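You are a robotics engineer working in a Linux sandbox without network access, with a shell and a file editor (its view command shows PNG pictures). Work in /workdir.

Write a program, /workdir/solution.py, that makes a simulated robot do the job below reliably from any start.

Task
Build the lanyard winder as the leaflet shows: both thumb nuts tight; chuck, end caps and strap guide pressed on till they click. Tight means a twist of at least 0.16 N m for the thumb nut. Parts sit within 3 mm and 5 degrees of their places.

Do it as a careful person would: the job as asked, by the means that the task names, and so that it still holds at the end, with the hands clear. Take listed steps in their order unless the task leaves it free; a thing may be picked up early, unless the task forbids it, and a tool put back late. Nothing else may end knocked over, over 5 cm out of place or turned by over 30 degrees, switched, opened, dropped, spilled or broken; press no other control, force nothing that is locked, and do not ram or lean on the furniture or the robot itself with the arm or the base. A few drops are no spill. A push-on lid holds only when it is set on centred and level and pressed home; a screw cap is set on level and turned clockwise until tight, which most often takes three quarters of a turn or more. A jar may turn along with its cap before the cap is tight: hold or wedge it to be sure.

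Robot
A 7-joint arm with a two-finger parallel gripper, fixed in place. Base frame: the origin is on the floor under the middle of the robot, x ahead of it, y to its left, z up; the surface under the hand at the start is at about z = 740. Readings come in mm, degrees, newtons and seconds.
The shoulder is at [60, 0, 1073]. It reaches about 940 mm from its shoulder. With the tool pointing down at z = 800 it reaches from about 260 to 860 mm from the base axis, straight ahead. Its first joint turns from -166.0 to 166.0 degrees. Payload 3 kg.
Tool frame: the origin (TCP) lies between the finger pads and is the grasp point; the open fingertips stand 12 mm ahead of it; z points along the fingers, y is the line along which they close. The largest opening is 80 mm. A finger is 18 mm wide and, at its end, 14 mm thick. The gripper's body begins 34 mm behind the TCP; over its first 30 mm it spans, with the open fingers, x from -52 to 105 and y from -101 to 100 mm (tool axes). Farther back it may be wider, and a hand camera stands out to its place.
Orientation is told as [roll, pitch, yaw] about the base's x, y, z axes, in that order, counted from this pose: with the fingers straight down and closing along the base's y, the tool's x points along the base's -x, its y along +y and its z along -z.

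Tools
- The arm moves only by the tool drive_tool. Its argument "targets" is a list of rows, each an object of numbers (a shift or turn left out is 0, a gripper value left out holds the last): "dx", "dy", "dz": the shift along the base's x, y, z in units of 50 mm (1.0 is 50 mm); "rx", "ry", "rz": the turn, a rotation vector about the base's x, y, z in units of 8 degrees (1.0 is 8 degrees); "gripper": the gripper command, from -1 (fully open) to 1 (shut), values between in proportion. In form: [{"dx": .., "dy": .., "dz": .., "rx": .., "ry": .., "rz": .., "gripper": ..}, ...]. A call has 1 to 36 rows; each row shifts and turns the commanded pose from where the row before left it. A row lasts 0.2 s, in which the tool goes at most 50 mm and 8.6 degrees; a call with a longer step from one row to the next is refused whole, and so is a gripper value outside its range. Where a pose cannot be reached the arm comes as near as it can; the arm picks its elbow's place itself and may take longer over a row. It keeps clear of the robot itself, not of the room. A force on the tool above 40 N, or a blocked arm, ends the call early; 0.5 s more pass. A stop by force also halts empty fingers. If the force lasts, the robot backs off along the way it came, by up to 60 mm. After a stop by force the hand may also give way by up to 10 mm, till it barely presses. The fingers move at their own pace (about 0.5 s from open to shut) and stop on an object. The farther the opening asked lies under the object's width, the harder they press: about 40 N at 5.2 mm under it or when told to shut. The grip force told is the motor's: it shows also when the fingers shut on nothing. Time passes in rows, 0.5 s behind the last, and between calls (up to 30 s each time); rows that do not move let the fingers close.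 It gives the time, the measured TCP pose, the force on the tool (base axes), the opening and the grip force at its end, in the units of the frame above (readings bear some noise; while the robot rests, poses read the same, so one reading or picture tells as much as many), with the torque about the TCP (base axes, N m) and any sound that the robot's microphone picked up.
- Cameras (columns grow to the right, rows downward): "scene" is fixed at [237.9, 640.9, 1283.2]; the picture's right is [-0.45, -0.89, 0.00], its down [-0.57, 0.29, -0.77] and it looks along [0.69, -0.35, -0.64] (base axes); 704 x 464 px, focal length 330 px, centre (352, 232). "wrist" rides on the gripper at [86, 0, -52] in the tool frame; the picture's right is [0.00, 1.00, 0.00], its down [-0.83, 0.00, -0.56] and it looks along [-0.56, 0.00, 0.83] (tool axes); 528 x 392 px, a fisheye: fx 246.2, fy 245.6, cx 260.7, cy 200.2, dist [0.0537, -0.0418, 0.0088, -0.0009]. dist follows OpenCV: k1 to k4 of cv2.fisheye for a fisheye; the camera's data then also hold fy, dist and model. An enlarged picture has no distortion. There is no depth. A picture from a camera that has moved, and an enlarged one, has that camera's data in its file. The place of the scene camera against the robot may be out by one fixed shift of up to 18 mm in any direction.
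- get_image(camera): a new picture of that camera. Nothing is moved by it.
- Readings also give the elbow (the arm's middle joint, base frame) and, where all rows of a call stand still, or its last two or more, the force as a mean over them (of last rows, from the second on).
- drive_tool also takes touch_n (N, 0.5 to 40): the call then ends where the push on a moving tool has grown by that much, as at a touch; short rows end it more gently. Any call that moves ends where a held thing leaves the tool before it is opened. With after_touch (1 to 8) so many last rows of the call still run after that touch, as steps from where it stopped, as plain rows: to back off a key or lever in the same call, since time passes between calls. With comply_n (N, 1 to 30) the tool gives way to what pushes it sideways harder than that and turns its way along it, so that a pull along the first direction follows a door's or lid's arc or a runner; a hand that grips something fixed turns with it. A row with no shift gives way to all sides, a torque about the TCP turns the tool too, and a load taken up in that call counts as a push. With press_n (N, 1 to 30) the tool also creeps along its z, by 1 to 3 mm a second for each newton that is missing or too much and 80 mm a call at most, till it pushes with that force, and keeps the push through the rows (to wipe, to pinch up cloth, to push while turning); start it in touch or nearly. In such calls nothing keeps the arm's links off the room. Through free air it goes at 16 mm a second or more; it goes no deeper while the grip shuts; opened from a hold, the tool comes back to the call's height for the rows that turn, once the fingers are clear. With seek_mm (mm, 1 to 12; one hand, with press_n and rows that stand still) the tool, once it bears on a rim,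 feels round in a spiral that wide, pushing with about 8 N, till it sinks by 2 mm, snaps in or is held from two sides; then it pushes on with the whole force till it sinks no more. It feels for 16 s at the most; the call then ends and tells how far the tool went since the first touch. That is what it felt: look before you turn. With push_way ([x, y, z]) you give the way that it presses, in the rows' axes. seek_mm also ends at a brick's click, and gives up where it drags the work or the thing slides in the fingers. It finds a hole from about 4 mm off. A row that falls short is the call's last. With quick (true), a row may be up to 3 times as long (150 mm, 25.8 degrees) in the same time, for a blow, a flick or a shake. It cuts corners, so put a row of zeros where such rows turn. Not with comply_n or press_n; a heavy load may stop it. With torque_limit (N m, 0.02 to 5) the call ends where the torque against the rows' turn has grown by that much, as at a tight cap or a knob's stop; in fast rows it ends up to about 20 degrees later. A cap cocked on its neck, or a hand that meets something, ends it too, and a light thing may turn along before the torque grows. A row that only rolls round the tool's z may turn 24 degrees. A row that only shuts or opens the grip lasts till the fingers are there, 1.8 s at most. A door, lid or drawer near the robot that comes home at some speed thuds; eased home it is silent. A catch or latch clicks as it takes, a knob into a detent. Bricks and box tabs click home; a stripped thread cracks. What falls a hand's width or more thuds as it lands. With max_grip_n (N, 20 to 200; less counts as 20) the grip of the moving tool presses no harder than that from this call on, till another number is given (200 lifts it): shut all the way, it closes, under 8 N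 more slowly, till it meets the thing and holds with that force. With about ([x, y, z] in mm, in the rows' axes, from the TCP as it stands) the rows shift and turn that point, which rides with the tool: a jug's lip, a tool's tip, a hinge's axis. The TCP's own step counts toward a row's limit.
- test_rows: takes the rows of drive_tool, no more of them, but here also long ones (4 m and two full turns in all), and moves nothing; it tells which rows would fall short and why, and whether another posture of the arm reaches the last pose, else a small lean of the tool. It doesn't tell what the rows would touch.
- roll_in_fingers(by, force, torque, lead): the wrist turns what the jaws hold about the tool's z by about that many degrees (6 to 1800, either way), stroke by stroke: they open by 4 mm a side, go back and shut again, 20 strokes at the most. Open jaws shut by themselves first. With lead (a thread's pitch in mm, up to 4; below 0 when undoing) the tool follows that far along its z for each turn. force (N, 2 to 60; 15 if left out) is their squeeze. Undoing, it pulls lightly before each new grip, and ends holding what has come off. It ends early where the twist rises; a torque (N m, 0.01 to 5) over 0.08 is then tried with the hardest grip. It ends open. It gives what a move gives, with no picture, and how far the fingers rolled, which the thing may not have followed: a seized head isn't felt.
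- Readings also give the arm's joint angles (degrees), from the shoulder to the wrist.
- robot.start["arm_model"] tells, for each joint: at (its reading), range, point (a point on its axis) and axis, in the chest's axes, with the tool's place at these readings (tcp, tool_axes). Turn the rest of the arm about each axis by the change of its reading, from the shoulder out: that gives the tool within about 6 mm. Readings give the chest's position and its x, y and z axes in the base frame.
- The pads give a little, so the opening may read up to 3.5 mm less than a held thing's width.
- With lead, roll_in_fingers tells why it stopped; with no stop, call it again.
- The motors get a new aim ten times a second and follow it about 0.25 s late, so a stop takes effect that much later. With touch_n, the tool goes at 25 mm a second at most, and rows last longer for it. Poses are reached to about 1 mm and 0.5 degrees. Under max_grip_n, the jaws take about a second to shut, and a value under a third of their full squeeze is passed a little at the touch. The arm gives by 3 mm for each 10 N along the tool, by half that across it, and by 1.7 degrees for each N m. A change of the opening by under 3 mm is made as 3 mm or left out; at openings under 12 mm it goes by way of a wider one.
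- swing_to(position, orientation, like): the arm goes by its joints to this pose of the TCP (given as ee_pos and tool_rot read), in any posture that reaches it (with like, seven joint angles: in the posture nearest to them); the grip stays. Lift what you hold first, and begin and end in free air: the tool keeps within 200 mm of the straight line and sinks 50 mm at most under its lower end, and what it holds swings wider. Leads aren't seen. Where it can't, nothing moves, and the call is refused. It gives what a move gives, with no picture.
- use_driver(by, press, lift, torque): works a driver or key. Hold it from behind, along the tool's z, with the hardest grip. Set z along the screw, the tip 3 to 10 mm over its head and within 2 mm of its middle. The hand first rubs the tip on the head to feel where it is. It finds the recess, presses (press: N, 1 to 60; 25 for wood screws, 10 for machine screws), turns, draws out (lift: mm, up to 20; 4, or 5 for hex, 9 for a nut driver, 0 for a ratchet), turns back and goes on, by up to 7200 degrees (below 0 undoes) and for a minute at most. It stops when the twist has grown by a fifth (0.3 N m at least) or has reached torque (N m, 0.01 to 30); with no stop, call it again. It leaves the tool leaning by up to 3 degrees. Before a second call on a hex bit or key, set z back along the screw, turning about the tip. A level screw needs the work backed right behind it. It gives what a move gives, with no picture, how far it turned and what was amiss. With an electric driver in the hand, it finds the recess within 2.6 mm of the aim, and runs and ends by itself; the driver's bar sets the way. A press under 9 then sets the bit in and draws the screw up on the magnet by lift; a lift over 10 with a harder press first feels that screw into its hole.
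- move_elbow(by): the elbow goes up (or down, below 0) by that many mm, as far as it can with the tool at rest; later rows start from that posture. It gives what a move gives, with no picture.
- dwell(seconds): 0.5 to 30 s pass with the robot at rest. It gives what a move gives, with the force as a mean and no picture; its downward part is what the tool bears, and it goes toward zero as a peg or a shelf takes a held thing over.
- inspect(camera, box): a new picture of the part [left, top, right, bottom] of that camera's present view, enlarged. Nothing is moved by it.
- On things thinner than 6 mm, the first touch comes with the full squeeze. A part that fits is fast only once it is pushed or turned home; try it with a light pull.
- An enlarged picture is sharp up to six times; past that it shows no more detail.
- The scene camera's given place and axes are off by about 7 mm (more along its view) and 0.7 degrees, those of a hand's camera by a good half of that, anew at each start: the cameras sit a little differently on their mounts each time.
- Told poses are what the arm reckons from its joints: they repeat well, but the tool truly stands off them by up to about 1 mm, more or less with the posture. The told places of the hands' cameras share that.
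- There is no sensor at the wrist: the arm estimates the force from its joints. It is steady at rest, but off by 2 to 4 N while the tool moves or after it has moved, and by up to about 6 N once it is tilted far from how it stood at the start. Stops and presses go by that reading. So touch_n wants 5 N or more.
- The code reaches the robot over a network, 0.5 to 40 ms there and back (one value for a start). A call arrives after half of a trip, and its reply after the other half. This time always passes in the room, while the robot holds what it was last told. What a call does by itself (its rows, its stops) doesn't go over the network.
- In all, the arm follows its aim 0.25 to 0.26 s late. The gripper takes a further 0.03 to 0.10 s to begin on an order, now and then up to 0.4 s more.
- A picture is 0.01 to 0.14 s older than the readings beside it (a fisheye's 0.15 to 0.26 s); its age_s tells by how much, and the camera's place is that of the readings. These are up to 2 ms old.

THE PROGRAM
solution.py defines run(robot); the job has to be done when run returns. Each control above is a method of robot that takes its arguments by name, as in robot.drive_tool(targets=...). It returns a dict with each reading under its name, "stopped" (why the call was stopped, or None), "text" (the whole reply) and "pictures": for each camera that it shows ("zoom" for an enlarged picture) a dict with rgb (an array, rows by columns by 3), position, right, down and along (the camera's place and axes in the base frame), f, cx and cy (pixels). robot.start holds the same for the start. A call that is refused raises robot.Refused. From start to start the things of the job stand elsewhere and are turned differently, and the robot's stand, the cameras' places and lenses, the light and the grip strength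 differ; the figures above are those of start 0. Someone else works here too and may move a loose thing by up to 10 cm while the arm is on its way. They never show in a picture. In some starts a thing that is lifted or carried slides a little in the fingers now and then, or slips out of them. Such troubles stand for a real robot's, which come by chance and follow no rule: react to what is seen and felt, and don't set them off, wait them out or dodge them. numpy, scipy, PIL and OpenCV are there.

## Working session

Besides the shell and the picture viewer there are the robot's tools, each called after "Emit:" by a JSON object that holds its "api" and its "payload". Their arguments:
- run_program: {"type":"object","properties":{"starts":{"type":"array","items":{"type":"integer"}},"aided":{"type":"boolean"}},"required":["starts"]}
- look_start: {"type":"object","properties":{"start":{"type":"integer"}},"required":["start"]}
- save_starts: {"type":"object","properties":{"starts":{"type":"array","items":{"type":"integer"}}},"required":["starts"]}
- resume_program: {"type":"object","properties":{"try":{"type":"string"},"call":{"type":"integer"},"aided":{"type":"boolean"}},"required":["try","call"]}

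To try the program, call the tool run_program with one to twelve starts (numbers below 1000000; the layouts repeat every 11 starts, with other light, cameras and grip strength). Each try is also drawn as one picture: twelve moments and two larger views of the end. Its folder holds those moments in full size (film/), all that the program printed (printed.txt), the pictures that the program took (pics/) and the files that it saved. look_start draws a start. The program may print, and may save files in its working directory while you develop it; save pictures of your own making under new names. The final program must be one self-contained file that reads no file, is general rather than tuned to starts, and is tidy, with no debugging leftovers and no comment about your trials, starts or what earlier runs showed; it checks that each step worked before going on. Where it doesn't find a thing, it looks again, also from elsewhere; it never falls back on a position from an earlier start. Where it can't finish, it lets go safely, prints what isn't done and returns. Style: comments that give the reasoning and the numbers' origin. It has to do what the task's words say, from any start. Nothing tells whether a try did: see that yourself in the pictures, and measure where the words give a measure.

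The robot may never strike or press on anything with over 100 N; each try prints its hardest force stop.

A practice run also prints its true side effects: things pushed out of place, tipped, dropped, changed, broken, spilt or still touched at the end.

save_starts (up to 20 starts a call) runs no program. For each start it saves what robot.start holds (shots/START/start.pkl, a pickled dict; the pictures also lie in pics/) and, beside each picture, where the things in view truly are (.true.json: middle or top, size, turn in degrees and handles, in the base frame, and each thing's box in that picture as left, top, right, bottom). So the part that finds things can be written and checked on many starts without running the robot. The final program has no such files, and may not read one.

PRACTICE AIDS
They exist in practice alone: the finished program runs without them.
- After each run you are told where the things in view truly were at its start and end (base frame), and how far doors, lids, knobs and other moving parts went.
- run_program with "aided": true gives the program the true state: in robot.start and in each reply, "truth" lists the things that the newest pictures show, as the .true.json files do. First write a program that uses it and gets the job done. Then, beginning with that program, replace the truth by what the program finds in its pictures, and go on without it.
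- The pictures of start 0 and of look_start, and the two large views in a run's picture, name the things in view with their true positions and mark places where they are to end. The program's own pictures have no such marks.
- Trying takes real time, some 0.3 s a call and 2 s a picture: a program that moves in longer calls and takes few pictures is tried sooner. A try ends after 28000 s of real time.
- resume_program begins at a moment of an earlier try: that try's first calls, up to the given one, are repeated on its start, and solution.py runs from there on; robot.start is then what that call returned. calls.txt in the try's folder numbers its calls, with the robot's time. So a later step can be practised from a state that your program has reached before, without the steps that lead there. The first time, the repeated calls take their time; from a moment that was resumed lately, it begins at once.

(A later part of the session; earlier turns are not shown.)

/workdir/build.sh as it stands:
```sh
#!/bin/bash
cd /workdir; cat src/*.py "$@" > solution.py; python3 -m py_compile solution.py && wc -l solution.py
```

View /workdir/v/got.png

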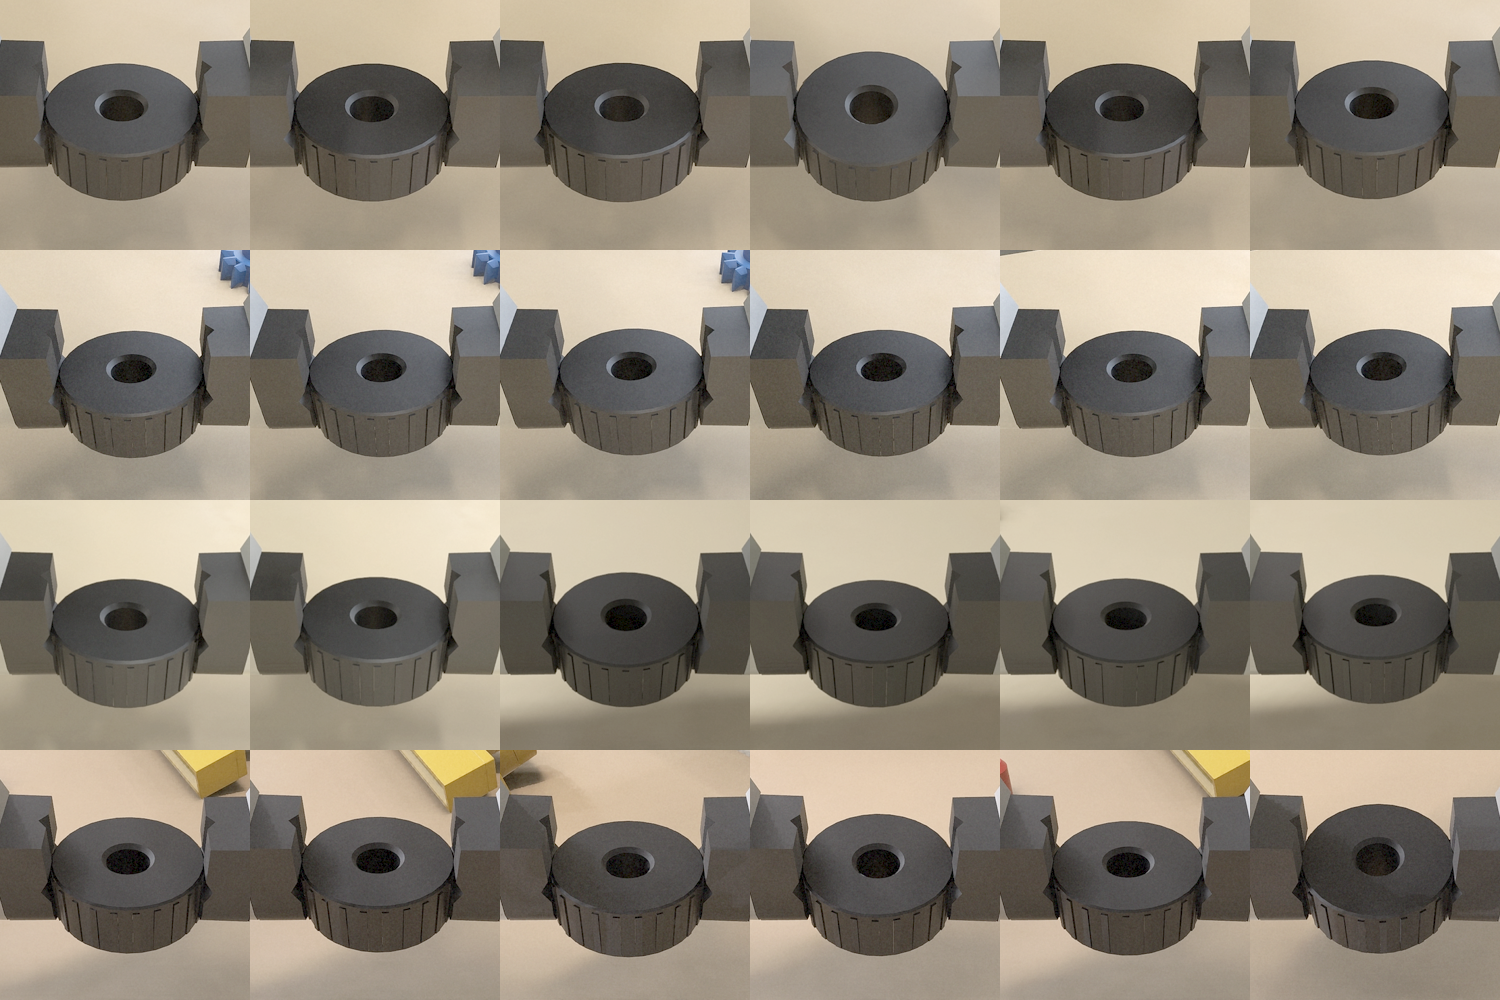

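```bash
cd /workdir && cat src/20_shapes.py src/30_vision.py
```

```text
# ---------------------------------------------------------------- shapes
# All sizes were measured on enlarged pictures of the kit, from several sides.


def line(a, b, spacing):
    """Points along a straight edge and its direction at each."""
    length = np.linalg.norm(b - a)
    count = int(np.clip(length / spacing, 2, 40))
    return a + np.outer((np.arange(count) + 0.5) / count, b - a), np.tile((b - a) / length, (count, 1))


class Solid:
    """A turned body, or with `longer` a block, given by (height, radius or half width) pairs.

    `longer` is how much more a block's half length along y is than its half width. `mouth` is the
    radius of a hole in the top face and `socket` that of one in the bottom face. The rims at the
    `soft` entries are too rounded or hidden to be looked for.
    """

    def __init__(self, profile, at=(0, 0), longer=None, mouth=0.0, socket=0.0, soft=()):
        self.z, self.r = np.array(profile, float).T
        self.at = np.array([at[0], at[1], 0.0])
        self.longer, self.mouth, self.socket, self.soft = longer, mouth, socket, soft

    def placed(self, x, y, z):
        solid = copy.copy(self)
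        solid.at, solid.z = self.at + (x, y, 0), self.z + z
        return solid

    def across(self, points):
        x, y = points[..., 0] - self.at[0], points[..., 1] - self.at[1]
        if self.longer is None:
            return np.hypot(x, y)
        return np.maximum(abs(x), abs(y) - self.longer)

    def contains(self, points, skin=0.15):
        z = points[..., 2]
        radius = np.interp(z, self.z + np.arange(len(self.z)) * 1e-6, self.r)
        return (z > self.z[0] + skin) & (z < self.z[-1] - skin) & (self.across(points) < radius - skin)

    def rim(self, z, r, count):
        if self.longer is None:
            a = np.arange(count) * 2 * np.pi / count
            return np.c_[r * np.cos(a), r * np.sin(a), np.full(count, z)] + self.at
        return np.array([[i * r, j * (r + self.longer), z] for i, j in ((1, 1), (-1, 1), (-1, -1), (1, -1))]) + self.at

    def hull(self):
        return np.vstack([self.rim(z, r, 24) for z, r in zip(self.z, self.r)])

    def cloud(self):
        """Points on its surface, at most 10 mm apart, to keep the hand away from."""
        levels = [(z, r) for z, r in zip(self.z, self.r)]
        levels += [(z, np.interp(z, self.z, self.r)) for z in np.arange(self.z[0] + 10, self.z[-1] - 4, 10)]
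        rims = [self.rim(z, r, int(8 + r)) for z, r in levels]
        if self.longer is not None:
            rims += [line(rim[j - 1], rim[j], 8)[0] for rim in rims for j in range(4)]
        return np.vstack(rims)

    def edges(self, eye, spacing):
        """Points and directions along the rims and, as seen from `eye`, the flanks."""
        pieces = [(np.zeros((0, 3)), np.zeros((0, 3)))]

        def circle(z, r):
            ring = self.rim(z, r, int(np.clip(6.3 * r / spacing, 12, 90)))
            return ring, np.cross([0, 0, 1 / r], ring - self.at)

        for i, (z, r) in enumerate(zip(self.z, self.r)):
            flank = i > 0 and z - self.z[i - 1] > 1.9 and r == self.r[i - 1]
            if self.longer is None:
                if i not in self.soft:
                    pieces.append(circle(z, r))
                sight = eye - self.at
                if flank and np.hypot(*sight[:2]) > r:
                    spread = math.acos(r / np.hypot(*sight[:2]))
                    for a in math.atan2(sight[1], sight[0]) + np.array([-spread, spread]):
                        foot = self.at + [r * math.cos(a), r * math.sin(a), self.z[i - 1]]
                        pieces.append(line(foot, foot + [0, 0, z - self.z[i - 1]], spacing))
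            else:
                corners = self.rim(z, r, 4)
                for j in range(4):
                    if i not in self.soft:
                        pieces.append(line(corners[j], corners[j - 1], spacing))
                    if flank:
                        pieces.append(line(corners[j], corners[j] - [0, 0, z - self.z[i - 1]], spacing))
        pieces += [circle(z, r) for z, r in ((self.z[-1], self.mouth), (self.z[0], self.socket)) if r]
        return np.vstack([p[0] for p in pieces]), np.vstack([p[1] for p in pieces])


class Lines:
    """Straight edges, given by their ends, that hide nothing."""

    def __init__(self, ends):
        self.ends = np.array(ends, float)
        self.at = self.ends.mean((0, 1))

    def contains(self, points):
        return np.zeros(points.shape[:-1], bool)

    def edges(self, eye, spacing):
        pieces = [line(a, b, spacing) for a, b in self.ends]
        return np.vstack([p[0] for p in pieces]), np.vstack([p[1] for p in pieces])


class Teeth(Lines):
    """A gear's teeth, 10 mm high, the first along x. Each has a narrow tip, and on both sides a ridge and eaves."""

    def __init__(self, count, root, tip):
        tooth = np.array([[(root, 0, 10), (tip, 0, 10)], [(tip, 0, 1), (tip, 0, 9)],
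                          [(root, 2.3, 7), (tip, 0.6, 8)], [(root, -2.3, 7), (tip, -0.6, 8)]])
        super().__init__(np.vstack([apply(turn(z=360 * k / count), tooth) for k in range(count)]))
        self.count = count

    def edges(self, eye, spacing):
        """The edges of the side that faces the eye."""
        points, ways = super().edges(eye, spacing)
        return (points, ways) if eye[2] > 5 else (points * (1, 1, -1) + (0, 0, 10), ways * (1, 1, -1))

    def hull(self):
        return self.ends[1::4].reshape(-1, 3)

    def cloud(self):
        return self.ends[:, 1]


# The base plate's frame: x along it from the crank's end, y toward the leaflet, z up from the table.
PLATE_HALF = (174.5, 64.5)
PLATE_TOP = 14.0
GEAR_POSTS = [(-110.4, 0.0), (-31.8, 0.0), (13.9, 0.0)]
ROLLER_POSTS = [(77.0, -30.0), (101.0, 28.0), (125.0, -30.0)]
GUIDE_POST = (152.9, 28.0)
PLATE = (
    [Solid([(0, PLATE_HALF[0]), (PLATE_TOP, PLATE_HALF[0])], longer=PLATE_HALF[1] - PLATE_HALF[0], soft=(0,))]
    + [Solid([(14, 6), (48.3, 6), (49.5, 4), (60.8, 4), (61.8, 3)], at, soft=(0, 2, 3)) for at in GEAR_POSTS[:2]]
    + [Solid([(14, 6), (47, 6), (49, 4)], GEAR_POSTS[2], soft=(0,))]
    + [Solid([(14, 7), (71.5, 7), (72, 4), (108.8, 4), (110, 2.85)], at, soft=(0, 2)) for at in ROLLER_POSTS]
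    + [Solid([(14, 7.8), (60, 7.8), (60, 5), (67.8, 5), (70, 3.6)], GUIDE_POST, longer=0, soft=(0,))])

PLATE_CLOUD = np.vstack([solid.cloud() for solid in PLATE[1:]] + [
    [(x, y, PLATE_TOP) for x in np.linspace(-175, 175, 36) for y in np.linspace(-65, 65, 14)]])

# The leaflet's frame: x along its lower edge from the middle, y toward its back. It is 420 x 300 mm, leans
# back by 28.6 degrees on a foot as deep as it leans, and is ruled into 4 x 3 fields under its title.
LEAFLET_FACE = shift(z=2) @ turn(x=-28.6)
LEAFLET_RULES = Lines(apply(
    LEAFLET_FACE, [[(x, 0, 6), (x, 0, 270)] for x in (-210, -202, -101, 0, 101, 202, 210)]
    + [[(-202, 0, z), (202, 0, z)] for z in (-1, 7, 95, 183, 271)]))
LEAFLET_CLOUD = np.vstack([
    apply(LEAFLET_FACE, [(x, 3, z) for x in np.linspace(-208, 208, 43) for z in np.linspace(0, 300, 31)]),
    [(x, y, -1) for x in (-208, 208) for y in np.linspace(5, 165, 17)]])
TABLE_END = Lines([[(0, -280, 0), (0, 0, 0)], [(0, 0, 0), (0, 280, 0)]])


class Kind:
    """A kind of part. Its frame has z up along its axis from its foot, as it sits on the winder.

    `tint` is its colour against the table's (see `Sighting`) as (palest, deepest, tolerance), and `light`
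    the range of its top's log lightness against the table's; both were read off pictures. `period` is the
    turn about z after which it looks the same (0 if round), `lying` the tilt at which it rests on its side;
    `either_way` tells that it has no top and bottom.
    """

    def __init__(self, name, solids, tint, light=(-9, 9), teeth=None, period=0.0, lying=90.0, either_way=False):
        self.name, self.solids, self.teeth, self.tint, self.light = name, solids, teeth, tint, light
        self.period, self.lying, self.either_way = period, lying, either_way
        self.tilts = (0, lying, 180)[:3 - either_way] if lying else (0,)
        self.shapes = solids + [teeth] * bool(teeth)
        self.hulls = [shape.hull() for shape in self.shapes]
        self.cloud = np.vstack([shape.cloud() for shape in self.shapes])
        self.hull = np.vstack(self.hulls)
        self.height = self.hull[:, 2].max()
        self.radius = np.hypot(*self.hull[:, :2].T).max()
        self.middle = np.array([0, 0, self.height / 2])
        self.end_for_end = shift(z=self.height) @ turn(y=180)

    def resting(self, place, yaw, tilt=0.0):
        """Its pose with its middle straight over `place`, a point of the surface that bears it."""
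        pose = turn(z=yaw) @ turn(y=tilt) @ shift(*-self.middle)
        return shift(*place) @ shift(z=-apply(pose, self.hull)[:, 2].min()) @ pose


class Wheel(Solid):
    """A gear without its teeth: the disc, the hub and whatever stands on the hub."""

    def __init__(self, root, *spigot):
        super().__init__([(0, root), (10, root), (10, 12.9), (24, 12.9), *spigot], mouth=6.3, socket=6.3)

    def edges(self, eye, spacing):
        """The teeth hide that rim of the disc which faces away from the eye."""
        self.soft = (0,) if eye[2] > self.z[:2].mean() else (1,)
        return super().edges(eye, spacing)


GREY = ((-0.06, 0.125), (-0.14, 0.28), 0.055)
HANDLE = Solid([(10, 4.8), (17, 4.8), (20, 6.2), (48, 6.2), (50, 4.2)], (-43, 0), soft=(1, 2, 3))
BUSH = Kind('brass bush', [Solid([(0, 10.85), (11, 10.85)], mouth=7.0, socket=7.0)],
            ((0.03, -0.26), (0.27, -1.2), 0.14), either_way=True)
CRANK = Kind('crank wheel', [Wheel(50.2), HANDLE], ((0.28, -0.02), (0.72, -1.0), 0.12),
             teeth=Teeth(36, 50.2, 56.5), period=360, lying=None)
WHITE = Kind('white gear', [Wheel(20.3)], ((-0.05, 0.095), (-0.11, 0.2), 0.045), (0.0, 9),
             teeth=Teeth(16, 20.3, 26.5), period=360 / 16, lying=134)
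BLUE = Kind('blue gear', [Wheel(17.4, (24, 8.8), (32, 8.8))], ((-0.19, 0.41), (-0.75, 0.82), 0.12),
            teeth=Teeth(14, 17.4, 23.5), period=360 / 14, lying=124)
NUT = Kind('thumb nut', [Solid([(0, 9.5), (4, 9.5), (4, 14.6), (14.6, 14.6), (15, 14.2)], mouth=5.1, socket=5.1,
                               soft=(1, 4))], GREY, (-9, -0.35))
CHUCK = Kind('chuck', [Solid([(0, 13), (21, 13)], socket=9.5), Solid([(21, 6.1), (42, 6.1)], longer=28.7)],
             ((0.04, -0.5), (0.17, -1.7), 0.11), period=180, lying=108)
ROLLER = Kind('roller', [Solid([(0, 13.5), (2.5, 13.5), (2.5, 11), (25.5, 11), (25.5, 13.5), (28, 13.5)],
                               mouth=5.2, socket=5.2)], GREY, (-0.4, 0.2), either_way=True)
CAP = Kind('end cap', [Solid([(0, 8), (12, 8), (14, 6)], socket=5.6)], ((0.46, -0.01), (0.95, 0.02), 0.17))
GUIDE = Kind('strap guide', [Solid([(0, 10), (15, 10)], longer=0)] + [
    Solid([(15, 3.4), (42, 3.4)], (6.2 * i, 6.2 * j), longer=0, soft=(0,)) for i in (-1, 1) for j in (-1, 1)],
    ((-0.42, 0.11), (-1.3, 0.21), 0.11), period=90)
KINDS = [CRANK, CHUCK, WHITE, BLUE, GUIDE, ROLLER, NUT, BUSH, CAP]  # From large to small.


# ---------------------------------------------------------------- fitting shapes to pictures

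# The hand's camera in the tool frame (columns: right, down, along), as designed. It truly sits some mm off.
TOLD_MOUNT = np.array([[0, -0.8271, -0.5621, 86.7], [1, 0, 0, 0], [0, -0.5621, 0.8271, -53.0], [0, 0, 0, 1]])


class View:
    """One picture of the hand's camera, with the tool's pose at that moment."""

    def __init__(self, picture, tcp, mount, opening):
        # The camera's axes tell the tool's turn more finely than the readings, which are rounded to 0.1 degrees.
        axes = np.array([picture['right'], picture['down'], picture['along']], float).T
        self.tool = shift(*tcp)
        self.tool[:3, :3] = Rotation.from_matrix(axes @ TOLD_MOUNT[:3, :3].T).as_matrix()
        self.camera = self.tool @ mount
        self.opening = opening
        self.rgb = picture['rgb']
        self.focal = np.array([picture['f'], picture.get('fy', picture['f'])])
        self.centre = np.array([picture['cx'], picture['cy']])
        self.fisheye = picture.get('dist') if picture.get('model') == 'fisheye' else None
        # The square root evens out the grain between light and dark areas.
        self.tone = cv2.GaussianBlur(np.sqrt(self.rgb.astype(np.float32) + 8) * 16, (0, 0), 0.8)
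        self.fields = {}

    def pixels(self, local):
        """Where points given in the camera's frame appear."""
        if self.fisheye is None:
            return local[..., :2] / np.maximum(local[..., 2:], 1e-6) * self.focal + self.centre
        off = np.maximum(np.linalg.norm(local[..., :2], axis=-1, keepdims=True), 1e-9)
        angle = np.arctan2(off, local[..., 2:])
        bent = angle * (1 + sum(k * angle ** (2 * i + 2) for i, k in enumerate(self.fisheye)))
        return local[..., :2] / off * bent * self.focal + self.centre

    def project(self, points):
        return self.pixels(apply(inverse(self.camera), points))

    def inside(self, pixels, border=4):
        return np.all((pixels > border) & (pixels < np.array(self.rgb.shape[1::-1]) - border), axis=-1)

    def edge_field(self, blur):
        """Each pixel's edge direction as a doubled angle; its length nears 1 on any clear edge."""
        if blur not in self.fields:
            gx, gy = (cv2.Sobel(self.tone, cv2.CV_32F, *d, scale=0.125) for d in ((1, 0), (0, 1)))
            xx, yy, xy = (gx * gx).sum(2), (gy * gy).sum(2), (gx * gy).sum(2)
            field = np.dstack([xx - yy, 2 * xy]) / (xx + yy + 6.0)[..., None]
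            self.fields[blur] = cv2.GaussianBlur(field, (0, 0), blur) if blur else field
        return self.fields[blur]

    def find_edges(self, pixels, normals, reach):
        """For each pixel the nearest clear edge along its normal, and how far to trust it."""
        steps = np.arange(-reach - 1, reach + 1.01, 0.5)
        track = pixels[:, None] + normals[:, None] * steps[None, :, None] - 0.5
        tones = np.stack([map_coordinates(self.tone[..., c], [track[..., 1], track[..., 0]], order=1, mode='nearest')
                          for c in range(3)], -1)
        slope = np.linalg.norm(tones[:, 2:] - tones[:, :-2], axis=2)
        mid, steps = slope[:, 1:-1], steps[2:-2]
        merit = np.minimum(mid, 12) * (mid >= slope[:, 2:]) * (mid >= slope[:, :-2]) * np.exp(-(steps / reach) ** 2)
        best, row = merit.argmax(1), np.arange(len(pixels))
        before, peak, after = (slope[row, best + k] for k in range(3))
        offset = steps[best] + np.clip(0.25 * (before - after) / np.minimum(before - 2 * peak + after, -1e-6), -1, 1)
        return pixels + normals * offset[:, None], np.minimum(peak / 8, 1) * (peak > 2.5) * (merit[row, best] > 0)


def finger_solids(opening):
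    """The two fingers in the tool frame: pad and tip, then the part that widens toward the body."""
    pieces = ((-7, 12.2, 0, 15), (-20, -7, 8, 16), (-40, -20, 10, 18))
    return [Solid([(low, 9.5), (high, 9.5)], (0, side * (opening / 2 + inner + thick / 2)), longer=thick / 2 - 9.5)
            for side in (-1, 1) for low, high, inner, thick in pieces]


class Outline:
    """The edges of a shape that a view shows, given the shape's pose and what may hide it."""

    def __init__(self, view, solids, pose, others=(), spacing=5.0):
        self.view = view
        eye = apply(inverse(pose), view.camera[:3, 3])
        millimetres = np.linalg.norm(eye - solids[0].at) / view.focal[0]
        parts = [solid.edges(eye, spacing * millimetres) for solid in solids]
        points, ways = (np.vstack([part[k] for part in parts]) for k in (0, 1))
        keep = view.inside(view.project(apply(pose, points)))
        points, ways = points[keep], ways[keep]
        # An edge point is hidden if its line of sight runs through a solid; near the point it is probed finely.
        sight = eye - points
        length = np.linalg.norm(sight, axis=1, keepdims=True)
        reach = np.minimum(np.r_[np.geomspace(0.3, 12, 16), np.arange(15, 330, 4)], length)
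        rays = points[:, None] + (sight / length)[:, None] * reach[..., None]
        seen = np.ones(len(points), bool)
        for group, place in [(solids, pose), (finger_solids(view.opening), view.tool), *others]:
            local = apply(inverse(place) @ pose, rays)
            for solid in group:
                seen[seen] = ~solid.contains(local[seen]).any(1)
        self.points, self.ways = points[seen], ways[seen]

    def trace(self, to_camera):
        """Pixels and normals of the edges under one pose in the camera's frame, or under many."""
        spin, place = np.swapaxes(to_camera[..., :3, :3], -1, -2), to_camera[..., None, :3, 3]
        pixels = self.view.pixels(self.points @ spin + place)
        along = self.view.pixels((self.points + 0.1 * self.ways) @ spin + place) - pixels
        along /= np.linalg.norm(along, axis=-1, keepdims=True) + 1e-12
        return pixels, np.stack([-along[..., 1], along[..., 0]], -1)

    def agreement(self, poses, blur=0.0):
        """How well the picture's edges run along the shape's: about 0 by chance, 1 at best."""
        field, scores = self.view.edge_field(blur), []
        if not len(self.points):
            return np.zeros(len(poses))
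        for first in range(0, len(poses), 500):
            pixels, normals = self.trace(inverse(self.view.camera) @ np.array(poses[first:first + 500]))
            u = np.clip(pixels[..., 0].astype(int), 0, field.shape[1] - 1)
            v = np.clip(pixels[..., 1].astype(int), 0, field.shape[0] - 1)
            nx, ny, found = normals[..., 0], normals[..., 1], field[v, u]
            scores.append(((found[..., 0] * (nx * nx - ny * ny) + found[..., 1] * 2 * nx * ny)
                           * self.view.inside(pixels, 1)).mean(1))
        return np.concatenate(scores)


def fit_edges(outlines_at, to_camera, spread, reaches):
    """Robust least squares of edge distances over some unknowns that start at 0.

    `outlines_at(x)` gives the outlines and `to_camera(x)` their poses in their cameras' frames;
    `spread` is how far each unknown is expected to be from 0, `reaches` the search widths in pixels.
    """
    spread = np.array(spread, float)
    x = np.zeros(len(spread))
    for round_, reach in enumerate(reaches):
        if round_ % 3 == 0:
            outlines = outlines_at(x)
        found = []
        for outline, pose in zip(outlines, to_camera(x)):
            pixels, normals = outline.trace(pose)
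            found.append((normals, *outline.view.find_edges(pixels, normals, reach)))

        def misses(values):
            return np.concatenate([((o.trace(pose)[0] - edge) * normals).sum(1)
                                   for o, pose, (normals, edge, _) in zip(outlines, to_camera(values), found)])

        miss, trust = misses(x), np.concatenate([f[2] for f in found])
        slopes = np.array([(misses(x + 0.01 * unit) - miss) / 0.01 for unit in np.eye(len(x))]).T
        step = np.zeros(len(x))
        for _ in range(6):
            # Neighbouring edge points err together, so each counts as 2 pixels uncertain.
            weight = trust / 4 / (1 + ((miss + slopes @ step) / (reach / 4)) ** 2)
            step = -np.linalg.solve(slopes.T @ (slopes * weight[:, None]) + np.diag(spread ** -2),
                                    slopes.T @ (weight * miss) + x / spread ** 2)
        x = x + step
    return x


def nudged(pose, x, pivot=(0, 0, 0), axes=np.eye(4)):
    """A pose shifted by x[:3] and turned by x[3:] about its point `pivot`, both along `axes`."""
    frame = moved_to(axes, apply(pose, pivot))
    return frame @ shift(*x[:3]) @ turn(*x[3:]) @ inverse(frame) @ pose


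def fit_pose(views, solids, pose, spread, others=(), pivot=(0, 0, 0), axes=np.eye(4), reaches=(8, 6, 4, 3, 2.5)):
    """The pose near `pose` at which the shape's edges lie on the pictures', and their agreement.

    `spread` is how far the three shifts and the three turns may be off; `others` may hide the shape.
    """
    def at(x):
        return nudged(pose, x, pivot, axes)

    def outlines_at(x):
        return [Outline(view, solids, at(x), others) for view in views]

    best = fit_edges(outlines_at, lambda x: [inverse(view.camera) @ at(x) for view in views],
                     np.maximum(spread, 1e-4), reaches)
    return at(best), float(np.mean([o.agreement([at(best)])[0] for o in outlines_at(best)]))


def search_pose(view, solids, pose, ranges, others=(), pivot=(0, 0, 0), axes=np.eye(4), blur=2.0):
    """The best pose on a grid, and its score; `ranges` gives (half width, step) for each unknown to search."""
    grids = [np.arange(-round(r[0] / r[1]), round(r[0] / r[1]) + 1) * r[1] if r else [0.0] for r in ranges]
    turned = np.array([nudged(pose, (0, 0, 0, *spin), pivot, axes) for spin in itertools.product(*grids[3:])])
    steps = np.array(list(itertools.product(*grids[:3]))) @ axes[:3, :3].T
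    poses = np.repeat(turned, len(steps), 0)
    poses[:, :3, 3] += np.tile(steps, (len(turned), 1))
    scores = Outline(view, solids, pose, others, spacing=9.0).agreement(poses, blur)
    return poses[scores.argmax()], scores.max()
```

```bash
cd /workdir && sed -n 1,25p src/40_scene.py; sed -n 82,165p src/40_scene.py; cat src/50_finding.py; sed -n 282,287p src/80_job.py
```

```text
# ---------------------------------------------------------------- the arm's body

# Link lengths read off robot.start['arm_model']: shoulder to elbow, elbow to wrist, the wrist's offset
# from the tool's axis and that point's height over the TCP. The forearm's axis passes 12.1 degrees
# outside the elbow.
UPPER_ARM, FOREARM, WRIST_OFFSET, TOOL_LENGTH, FOREARM_SKEW = 326.6, 392.8, 88.0, 207.0, math.radians(12.1)

# The hand as boxes (x, y and z ranges in the tool frame), from the sizes given and from pictures of it: its
# body in three steps, the flange and the plug beside it, the block on its back, the camera and its bracket.
HAND = np.array([[(-21, 21), (-101, 101), (-60, -34)], [(-27, 27), (-103, 103), (-80, -60)],
                 [(-33, 33), (-104, 104), (-104, -80)], [(-46, 46), (-46, 46), (-160, -98)],
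                 [(-24, 24), (40, 116), (-140, -70)], [(-52, -20), (-19, 19), (-78, -44)],
                 [(72, 110), (-18, 18), (-88, -48)], [(30, 92), (-8, 8), (-118, -70)]], float)


def unit(vectors):
    return vectors / np.maximum(np.linalg.norm(vectors, axis=-1, keepdims=True), 1e-9)


def dot(a, b):
    return (a * b).sum(-1)


# ---------------------------------------------------------------- what stands where


class Part:
    """A part as it was seen. If it is `askew`, it may lean on something or lie on top of it."""

    def __init__(self, kind, pose, score=0.0, askew=False):
        self.kind, self.score = kind, score
        self.put(pose, askew)

    def put(self, pose, askew=False):
        self.pose, self.middle, self.askew = pose, apply(pose, self.kind.middle), askew
        self.upright = tilt_of(pose) < 20 or self.kind is CRANK
        heights = apply(pose, self.kind.hull)[:, 2]
        self.bottom, self.top = heights.min(), heights.max()


class Scene:
    """What has been seen so far: the plate, the leaflet, the table's two ends and the parts."""

    def __init__(self, shoulder):
        self.shoulder = shoulder
        self.plate = self.leaflet = self.tint = None
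        self.ends, self.mounted, self.loose = [], [], []
        self.winder = list(PLATE)  # The plate and the parts on it, as one shape.
        self.shunned = []  # Tool poses at which a grasp has failed.

    @property
    def table(self):
        return self.plate[2, 3]

    def unmounted(self):
        """The kinds of the parts that are still to be fitted, one entry for each part."""
        return [step.kind for step in STEPS[len(self.mounted):]]

    def within_ends(self, points):
        """How far points are from the nearer end of the table."""
        return np.min([(end[:3, 3] - points) @ end[:3, 0] for end in self.ends], 0)

    def off_plate(self, points):
        return (abs(apply(inverse(self.plate), points)[..., :2]) - PLATE_HALF).max(-1)

    def surface_under(self, point):
        return np.array([point[0], point[1], self.table + PLATE_TOP * (self.off_plate(point) < 0)])

    def obstacles(self, without=None):
        """Points to keep clear of, and their thickness, leaving out the part or post that is aimed at."""
        clouds = [apply(self.plate, PLATE_CLOUD)]
        clouds += [apply(part.pose, part.kind.cloud) for part in self.mounted + self.loose if part is not without]
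        points = np.vstack(clouds)
        if isinstance(without, tuple):
            points = points[np.linalg.norm(apply(inverse(self.plate), points)[:, :2] - without, axis=1) > 16]
        elif without is not None and without.kind is CRANK:
            points = np.vstack([points, apply(without.pose, HANDLE.cloud())])
        # The leaflet's points are 10 mm apart and 3 mm behind its face, and count as 5.5 mm thick.
        return (np.vstack([points, apply(self.leaflet, LEAFLET_CLOUD)]),
                np.r_[np.zeros(len(points)), np.full(len(LEAFLET_CLOUD), 5.5)])

    def clearance(self, poses, boxes, without=None, passing=False):
        """For each tool pose the least gap that hand and arm leave, up to 25 mm; -99 if it is awkward."""
        poses, enough = np.asarray(poses), 25.0
        posture = Posture(poses, self.shoulder, passing)
        points, thickness = self.obstacles(without)
        middles, halves = boxes.mean(2), np.ptp(boxes, axis=2) / 2
        corners = box_corners(boxes)
        low, high = boxes[..., 0].min(0) - enough - 10, boxes[..., 1].max(0) + enough + 10
        gaps = np.full(len(poses), -99.0)
        for i in np.flatnonzero(posture.easy):
            hand, balls = apply(poses[i], corners), posture.centres[i]
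            # A wall may stand at either end of the table, and its foot is found to about 10 mm.
            # The pads' height over the table is set with each grasp, so they are left out here.
            gap = min(enough, hand[2:, :, 2].min() - self.table, self.within_ends(hand).min() - 10,
                      (np.minimum(balls[:, 2] - self.table, self.within_ends(balls) - 10) - posture.radii).min())
            if gap > 0:
                local = apply(inverse(poses[i]), points)
                near = np.all((local > low) & (local < high), 1)
                if near.any():
                    beyond = np.maximum(abs(local[near, None] - middles) - halves, 0)
                    gap = min(gap, (np.sqrt(dot(beyond, beyond).min(1)) - thickness[near]).min())
                high_up = points[:, 2] > (balls[:, 2] - posture.radii).min() - enough
                if high_up.any():
                    gap = min(gap, (cdist(points[high_up], balls) - posture.radii - thickness[high_up, None]).min())
            gaps[i] = gap
        return gaps


# ---------------------------------------------------------------- finding things


def from_above(view, image, frame, xs, ys, z):
    """An image as it would look from straight above if all it shows lay at height z in `frame`."""
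    x, y = np.meshgrid(xs, ys)
    pixels = view.project(apply(frame, np.dstack([x, y, np.full_like(x, z)]))).astype(np.float32) - 0.5
    return cv2.remap(image, pixels[..., 0], pixels[..., 1], cv2.INTER_LINEAR), view.inside(pixels)


def find_plate(view, table):
    """The plate's rough pose, as the green oblong of its size, and the share of it that is green."""
    xs, ys = np.arange(-200.0, 1100, 4), np.arange(-1000.0, 1000, 4)
    rgb, seen = from_above(view, view.rgb, np.eye(4), xs, ys, table + PLATE_TOP)
    rgb = rgb.astype(np.float32) + 8
    green = np.log(rgb[..., 1] / rgb[..., 0])
    # Its green-to-red ratio is some 0.4 over the table's in the shade, and half that under a sheen.
    green = np.clip((green - np.median(green[seen & (rgb.sum(2) > 150)]) - 0.08) / 0.14, 0, 1)
    green *= seen & (rgb[..., 1] > 0.9 * rgb[..., 2])
    grid = np.dstack(np.meshgrid(np.arange(-224.0, 225, 4), np.arange(-224.0, 225, 4)))
    best = (-1.0,)
    for yaw in range(0, 180, 2):
        outside = (abs(grid @ turn(z=yaw)[:2, :2]) - PLATE_HALF).max(-1)
        body, border = outside < 0, (outside >= 0) & (outside < 25)
        match = cv2.filter2D(np.float32(green), -1, np.float32(body / body.sum() - border / border.sum()),
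                             borderType=cv2.BORDER_CONSTANT)
        row, column = np.unravel_index(match.argmax(), match.shape)
        best = max(best, (match[row, column], xs[column], ys[row], yaw))
    return shift(best[1], best[2], table) @ turn(z=best[3]), best[0]


def fit_plate(view, solids, rough):
    """The plate's pose, with its ends the right way round, from a picture of all of it; and its agreement."""
    ranges = [(24, 3), (24, 3), None, None, None, (6, 1)]
    trials = [search_pose(view, solids, rough @ turn(z=yaw), ranges) for yaw in (0, 180)]
    return max((fit_pose([view], solids, trial[0], (10, 10, 6, 0, 0, 2)) for trial in trials), key=lambda fit: fit[1])


def calibrate_roughly(views, mount, plate):
    """The camera's mount and the plate's pose, shifted so that the plate keeps its place from view to view.

    A camera that sits 10 mm off moves the edges by some 30 pixels, which is more than a fit can follow.
    """
    terms, moves = [], []
    for view in views:
        seen = search_pose(view, PLATE, plate, [(30, 1)] * 2 + [None] * 4, blur=3)[0]
        seen = fit_pose([view], PLATE, seen, (10, 10, 10, 0, 0, 1))[0]
        terms.append(np.c_[np.eye(3), -view.camera[:3, :3]])
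        moves.append(difference(plate, seen)[0])
    # The cut-off leaves out a direction that the views are too much alike to tell.
    shifts = np.linalg.lstsq(np.vstack(terms), np.hstack(moves), rcond=0.02)[0]
    return mount @ shift(*shifts[3:]), shift(*shifts[:3]) @ plate


def calibrate(views, mount, plate):
    """The camera's true mount and the plate's pose, from views of the plate from several sides."""
    mount, plate = calibrate_roughly(views, mount, plate)

    def mount_at(x):
        return mount @ shift(*x[:3]) @ turn(*x[3:6])

    def outlines_at(x):
        for view in views:
            view.camera = view.tool @ mount_at(x)
        return [Outline(view, PLATE, nudged(plate, x[6:])) for view in views]

    # The camera is said to be off by some 4 mm, more along its view, and half a degree.
    x = fit_edges(outlines_at, lambda x: [inverse(view.tool @ mount_at(x)) @ nudged(plate, x[6:]) for view in views],
                  (4, 4, 7, 0.5, 0.5, 0.5, 5, 5, 3, 0.03, 0.03, 1), (14, 12, 9, 6, 4, 3, 2.5, 2.5))
    plate = nudged(plate, x[6:])
    return mount_at(x), plate, np.mean([outline.agreement([plate])[0] for outline in outlines_at(x)])


def silhouette(view, clouds):
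    """The pixels that these clouds of points span, each cloud taken as convex."""
    mask = np.zeros(view.rgb.shape[:2], np.uint8)
    for cloud in clouds:
        local = apply(inverse(view.camera), cloud)
        local = local[local[:, 2] > 8]
        if len(local) > 2:
            cv2.fillConvexPoly(mask, cv2.convexHull(view.pixels(local).astype(np.int32)), 1)
    return mask > 0


def grown(mask, pixels):
    return cv2.dilate(mask.astype(np.uint8), np.ones((2 * pixels + 1,) * 2)) > 0


class Sighting:
    """The colours in an enlarged picture, and the loose parts that they point to."""

    def __init__(self, view, scene, held=None):
        self.view, self.scene, self.colours = view, scene, {}
        self.held = [(held.kind.solids, view.tool @ held.pose)] if held else []
        columns, rows = np.meshgrid(*(np.arange(n) + 0.5 for n in view.rgb.shape[1::-1]))
        rays = np.dstack([(np.dstack([columns, rows]) - view.centre) / view.focal, np.ones_like(rows)])
        rays = rays @ view.camera[:3, :3].T
        self.ground = view.camera[:3, 3] + rays * ((scene.table - view.camera[2, 3])
                                                   / np.minimum(rays[..., 2], -1e-3))[..., None]
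        shapes = [(finger_solids(view.opening), view.tool), (PLATE[1:], scene.plate), *self.held]
        shapes += [(part.kind.solids, part.pose) for part in scene.mounted]
        hidden = silhouette(view, [apply(pose, solid.hull()) for solids, pose in shapes for solid in solids]
                            + [apply(scene.leaflet, LEAFLET_CLOUD)])
        # The table is some 800 mm deep, with the plate in its middle.
        self.open = (~grown(hidden, 2) & (scene.within_ends(self.ground) > 5)
                     & (abs(apply(inverse(scene.plate), self.ground)[..., 1]) < 400))
        self.bare = self.open & (scene.off_plate(self.ground) > 16)
        # Ratios of red and blue to green, taken against the table's, withstand shadows and colour casts.
        logs = np.log(cv2.GaussianBlur(view.rgb.astype(np.float32), (0, 0), 1.2) + 8)
        self.light, self.tints = logs.mean(2), logs[..., ::2] - logs[..., 1:2]
        if scene.tint is None or self.bare.mean() > 0.4:
            scene.tint = np.median(self.tints[self.bare], 0)
        self.tints = self.tints - scene.tint

    def coloured(self, kind):
        """The pixels whose colour lies near the stretch from this kind's palest to its deepest."""
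        if kind not in self.colours:
            off, span = self.tints - kind.tint[0], np.subtract(kind.tint[1], kind.tint[0])
            # The plate's green is like the strap guide's palest.
            share = np.clip(off @ span / (span @ span), 0.3 * ~self.bare * (kind is GUIDE), 1)
            self.colours[kind] = np.linalg.norm(off - share[..., None] * span, axis=2) < kind.tint[2]
        return self.colours[kind]

    def covered(self, kind, pose):
        return silhouette(self.view, [apply(pose, hull) for hull in kind.hulls])

    def colour_match(self, kind, pose):
        """How much better the kind's colour fills an outline than the ring round it; less if too light or dark."""
        shape = self.covered(kind, pose)
        filled = shape & self.open & self.coloured(kind)
        if filled.sum() < 12 or (shape & self.open).sum() < 0.35 * shape.sum():
            return 0.0
        width = max(2, round(0.15 * math.sqrt(shape.sum())))
        ring = grown(shape, 3 * width) & ~grown(shape, width) & self.open
        table = self.light[ring & self.bare] if (ring & self.bare).sum() > 50 else self.light[self.bare]
        light = np.percentile(self.light[filled], 80) - np.median(table) if table.size else np.mean(kind.light)
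        match = filled.sum() / (shape & self.open).sum() - (ring & self.coloured(kind)).sum() / (ring.sum() + 1)
        return match * max(0.0, 1 - abs(light - np.clip(light, *kind.light)) / 0.3)

    def shows(self, part):
        """Whether the part, if it is still there, must be seen."""
        inside = self.view.inside(self.view.project(apply(part.pose, part.kind.hull)), 6).all()
        return inside and self.open[self.covered(part.kind, part.pose)].mean() > 0.9

    def candidates(self, kind, taken):
        """The middles of the patches that have this kind's colour and about its size."""
        seen = self.ground[self.open]
        xs, ys = (np.arange(seen[:, k].min() - 20, seen[:, k].max() + 20, 1.5) for k in (0, 1))
        patches, _ = from_above(self.view, np.float32(self.coloured(kind) & self.open & ~taken), np.eye(4), xs, ys,
                                self.scene.table + min(kind.height / 2, 12))
        size = 2 * round(kind.radius / 1.5) + 1
        fill = cv2.GaussianBlur(cv2.blur(patches, (size, size)), (0, 0), 2)
        fill -= cv2.blur(patches, (3 * size, 3 * size))
        peaks = np.argwhere((fill == cv2.dilate(fill, np.ones((size, size)))) & (fill > 0.16))
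        peaks = sorted(peaks, key=lambda peak: -fill[tuple(peak)])[:8]
        return [np.array([xs[column], ys[row], 0.0]) for row, column in peaks]

    def identify(self, kind, point):
        """The likeliest way in which a part of this kind rests near a point, by edges and colour; or None.

        A part in plain view scores 1.1 to 1.4 of the 1.5 possible; under 0.75 the match may be chance.
        """
        best = None
        for pose, edges, handicap in attitudes(self.view, self.scene, kind, point, 6 + 0.2 * kind.radius, self.held):
            colour = self.colour_match(kind, pose)
            score = edges + 0.5 * colour
            if edges > 0.35 and colour > 0.05 and score > 0.75 and (best is None or score - handicap > best.score):
                best = Part(kind, pose, score - handicap)
            if best and best.score > 1.15:
                break
        return best

    def parts(self):
        """All loose parts in the picture; the larger kinds claim their pixels first."""
        found, taken = [], np.zeros_like(self.open)
        wanted = self.scene.unmounted()
        for kind in [kind for kind in KINDS if kind in wanted and self.open.any()]:
            points = self.candidates(kind, taken)
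            # A glint can rob brass of its colour, so the places where parts were last seen are tried too.
            points += [part.middle for part in self.scene.loose if part.kind is kind and self.shows(part)
                       and all(math.dist(part.middle[:2], point[:2]) > 6 for point in points)]
            for point in points:
                part = self.identify(kind, point)
                if part:
                    found.append(part)
                    if part.score > 1.1 or kind is CRANK:
                        taken |= grown(self.covered(kind, part.pose), 2)
        # Of two finds that share their place, or most of their pixels, only the better is real.
        parts, taken = [], np.zeros_like(self.open)
        for part in sorted(found, key=lambda part: -part.score):
            shape = self.covered(part.kind, part.pose)
            if (part.kind in wanted and taken[shape].mean() < 0.5
                    and all(np.linalg.norm(other.middle - part.middle) > 15 for other in parts)):
                parts.append(part)
                wanted.remove(part.kind)
                taken |= shape
        return parts


def spin_gear(view, kind, pose, others, anew=True):
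    """A gear's pose turned about its axis till the crank's handle (if sought `anew`) and then the teeth fit."""
    others = [(kind.solids[:1], pose), *others]
    if kind is CRANK and anew:
        pose = max((search_pose(view, [HANDLE], pose @ turn(z=yaw), [None] * 5 + [(15, 1)], others, axes=pose, blur=1)
                    for yaw in range(0, 360, 30)), key=lambda trial: trial[1])[0]
    pitch = 360 / kind.teeth.count
    return search_pose(view, [kind.teeth], pose, [None] * 5 + [(pitch / 2, pitch / 40)], others, axes=pose, blur=1)[0]


def wrong_way_round(view, kind, pose):
    """Whether a nut or an end cap shows its foot where this pose has its top; their outlines hardly tell."""
    if kind not in (NUT, CAP) or unit(apply(inverse(pose), view.camera[:3, 3]) - kind.middle)[2] < 0.3:
        return False
    if kind is NUT:
        # With its 4 mm boss on that face, the shape agrees about as well if the boss is there, and 0.2 less if not.
        plain, bossed = (fit_pose([view], kind.solids, guess, (1.5, 1.5, 1.5, 0, 0, 0))[1]
                         for guess in (pose, pose @ shift(z=4) @ kind.end_for_end))
        return bossed > plain - 0.1
    # Round its middle, the darker part of a cap's top has over 0.75 of the lighter part's red; its hole has under 0.5.
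    reds = view.tone[silhouette(view, [apply(pose, kind.solids[0].rim(kind.height, 4.5, 24))]), 0] ** 2
    return reds.size > 0 and np.percentile(reds, 15) < 0.65 * np.percentile(reds, 92)


def locate(view, kind, poses, slack, swing, others):
    """A resting part's pose within `slack` mm and `swing` degrees of one of some poses, and its agreement."""
    solids = kind.solids[:1] if kind.teeth else kind.solids
    pixel = np.linalg.norm(view.camera[:3, 3] - poses[0][:3, 3]) / view.focal[0]
    # Teeth run across the rim and would blot it out in a blurred picture, so gears are searched finely.
    step = max(2 * pixel, slack / (20 if kind.teeth else 7))
    turns = (swing, min(np.degrees(step / kind.radius), swing / 3)) if swing else None
    trials = [search_pose(view, solids, pose, [(slack, step), (slack, step), None, None, None, turns],
                          others, kind.middle, blur=round(0.6 * step / pixel)) for pose in poses]
    pose = max(trials, key=lambda trial: trial[1])[0]
    pose, edges = fit_pose([view], solids, pose, (3, 3, 0.4, 0, 0, 5 * bool(swing)), others, kind.middle,
                           reaches=np.geomspace(max(1.5 * step / pixel, 4), 2.5, 5))
    if wrong_way_round(view, kind, pose):
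        return locate(view, kind, [pose @ kind.end_for_end], slack, swing / 3, others)
    if kind.teeth:
        pose = spin_gear(view, kind, pose, others)
        toothed = Outline(view, kind.shapes, pose, others).agreement([pose])[0]
        # From afar the teeth blur, so the body alone may agree better. An overturned gear shows so little of its
        # body, though, that this may match by chance: there it counts for at most 0.25 more than the whole.
        edges = np.clip(edges, toothed, toothed + 0.25 if tilt_of(pose) > 20 else 1)
    return pose, edges


def attitudes(view, scene, kind, point, slack, others=()):
    """For a part standing, lying and on its head near a point: its best pose, the agreement and a handicap."""
    place = scene.surface_under(point)
    others = [*others] + [(scene.winder, scene.plate)] * bool(scene.off_plate(point) < 120)
    for tilt in kind.tilts:
        if tilt == kind.lying:
            period = 360 / (1 + kind.either_way)
        else:
            period = 0 if kind.teeth else kind.period
        poses = [kind.resting(place, yaw, tilt) for yaw in np.arange(0, period or 1, 30)]
        # An unusual attitude has to fit clearly better.
        usual = kind.lying if kind in (CHUCK, GUIDE) else 0
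        yield *locate(view, kind, poses, slack, 15 * bool(period), others), 0.08 * (tilt != usual)


def colour_spots(views, scene, kind, spot):
    """The points in space near a spot where the pictures agree on a patch of this kind's colour and size."""
    xs, ys = (spot[k] + np.arange(-180.0, 181, 3) for k in (0, 1))
    zs, votes = scene.table + np.arange(6.0, 80, 3), 0
    things = [([solid], scene.plate) for solid in PLATE[1:]]
    things += [(part.kind.solids, part.pose) for part in scene.mounted + scene.loose]
    for view in views:
        colour = Sighting(view, scene).coloured(kind)
        patches = colour & ~silhouette(view, [apply(scene.leaflet, LEAFLET_CLOUD)])
        # Known things of a like colour are blotted out.
        for solids, pose in [*things, (finger_solids(view.opening), view.tool)]:
            shape = silhouette(view, [apply(pose, solid.hull()) for solid in solids])
            if (colour & shape).sum() > 0.4 * shape.sum():
                patches &= ~grown(shape, 2)
        size = 2 * round(0.9 * kind.radius * view.focal[0] / np.linalg.norm(view.camera[:3, 3] - spot)) + 1
        fill = cv2.blur(np.float32(patches), (size, size)) - cv2.blur(np.float32(patches), (3 * size, 3 * size))
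        fill = cv2.GaussianBlur(fill, (0, 0), size / 8)
        votes += np.array([from_above(view, fill, np.eye(4), xs, ys, z)[0] for z in zs]) / len(views)
    peaks = np.argwhere((votes == maximum_filter(votes, 9)) & (votes > 0.15))
    return [np.array([xs[i], ys[j], zs[k]]) for k, j, i in sorted(peaks, key=lambda peak: -votes[tuple(peak)])[:5]]


def find_askew(views, scene, kind, spot):
    """A part near a spot in any attitude and at any height, from pictures from several sides; or None."""
    solids = kind.solids[:1] if kind.teeth else kind.solids
    centre, others = solids[0].cloud().mean(0) if kind.teeth else kind.middle, [(scene.winder, scene.plate)]
    pitch, slack = 10 if kind is CRANK else 20, 4 + kind.radius / 4
    turns = [turn(z=yaw) @ turn(y=tilt) @ turn(z=spin) @ shift(*-centre)
             for tilt in range(0, 61 if kind is CRANK else 91 if kind.either_way else 181, pitch)
             for yaw in np.linspace(0, 360, round(360 / pitch * math.sin(math.radians(tilt))) + 1, endpoint=False)
             for spin in (np.arange(0, kind.period, 22.5) if kind in (CHUCK, GUIDE) else [0])]

    def rough(point, pose):
        """Each picture may shift the part sideways by itself; the shifts are then averaged."""
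        trials = [search_pose(view, solids, shift(*point) @ pose, [(slack, slack / 5)] * 2 + [None] * 4,
                              axes=view.camera, blur=round(slack / 5)) for view in views]
        return sum(trial[1] for trial in trials), moved_to(pose, np.mean([trial[0][:3, 3] for trial in trials], 0))

    for point in colour_spots(views, scene, kind, spot):
        guesses = sorted((rough(point, pose) for pose in turns), key=lambda guess: -guess[0])[:8]
        fits = [fit_pose(views, solids, pose, (4, 4, 4, 10, 10, 10), others, centre, reaches=(9, 7, 5, 4, 3, 2.5, 2.5))
                for _, pose in guesses]
        pose, edges = max(fits, key=lambda fit: fit[1])
        if any(wrong_way_round(view, kind, pose) for view in views):
            pose = pose @ kind.end_for_end
        part = Part(kind, spin_gear(views[0], kind, pose, others) if kind.teeth else pose, 1.0, askew=True)
        if edges > 0.42 and part.bottom > scene.table - 3 and all(
                np.linalg.norm(other.middle - part.middle) > 9 for other in scene.mounted + scene.loose):
            return part
    return None


def winder_in(view, scene, post, others):
    """The plate's pose as one picture near a post shows it, and its agreement.

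    Measuring a part against this pose cancels the arm's and the camera's errors there.
    """
    guess = search_pose(view, scene.winder, scene.plate, [(3.5, 0.5)] * 2 + [None] * 4, others, blur=3)[0]
    return fit_pose([view], scene.winder, guess, (1.5, 1.5, 0.7, 0, 0, 0.15), others, (*post, 40))


def seen_on_post(view, scene, step):
    """The pose of the step's part somewhere on its post, its height over its seat, and its agreement."""
    kind = step.kind
    plate = winder_in(view, scene, step.post, [(kind.solids, scene.plate @ shift(*step.post, step.foot))])[0]
    seat, others = plate @ shift(*step.post, step.foot), [(scene.winder, plate)]
    shapes = kind.solids[:1] if kind.teeth else kind.solids
    turns = (kind.period / 2, 3) if kind in (CHUCK, GUIDE) else None
    ranges = [None, None, (step.rise / 2 + 1, 0.5), None, None, turns]
    pose = search_pose(view, shapes, shift(z=step.rise / 2) @ seat, ranges, others, blur=3)[0]
    pose, agreement = fit_pose([view], shapes, pose, (0.3, 0.3, 1, 0, 0, 3 * bool(turns)), others)
    pose = spin_gear(view, kind, pose, others) if kind.teeth else pose
    return pose, pose[2, 3] - seat[2, 3], agreement
        if not arm.feel(tool):
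            arm.move(raised(arm.pose, 1), 1)
        arm.close()
        # A part that is only to be set down again may also be held by a rim that is a little wider, and one
        # that lay askew by whatever came between the pads; nothing in the kit is thinner than 9 mm.
        width = max(arm.opening, 9) if part.askew else grasp.width
```

```bash
cd /workdir && ./build.sh && grep -n "open(\|pickle\|truth\|traceback\|imwrite\|\.save(" solution.py; md5sum solution.py
```

```text
2157 solution.py
1554:                self.lower_and_open()
1557:    def lower_and_open(self):
2133:                self.lower_and_open()
cb23fc409a174ad8b24ea1564af80dea  solution.py
```

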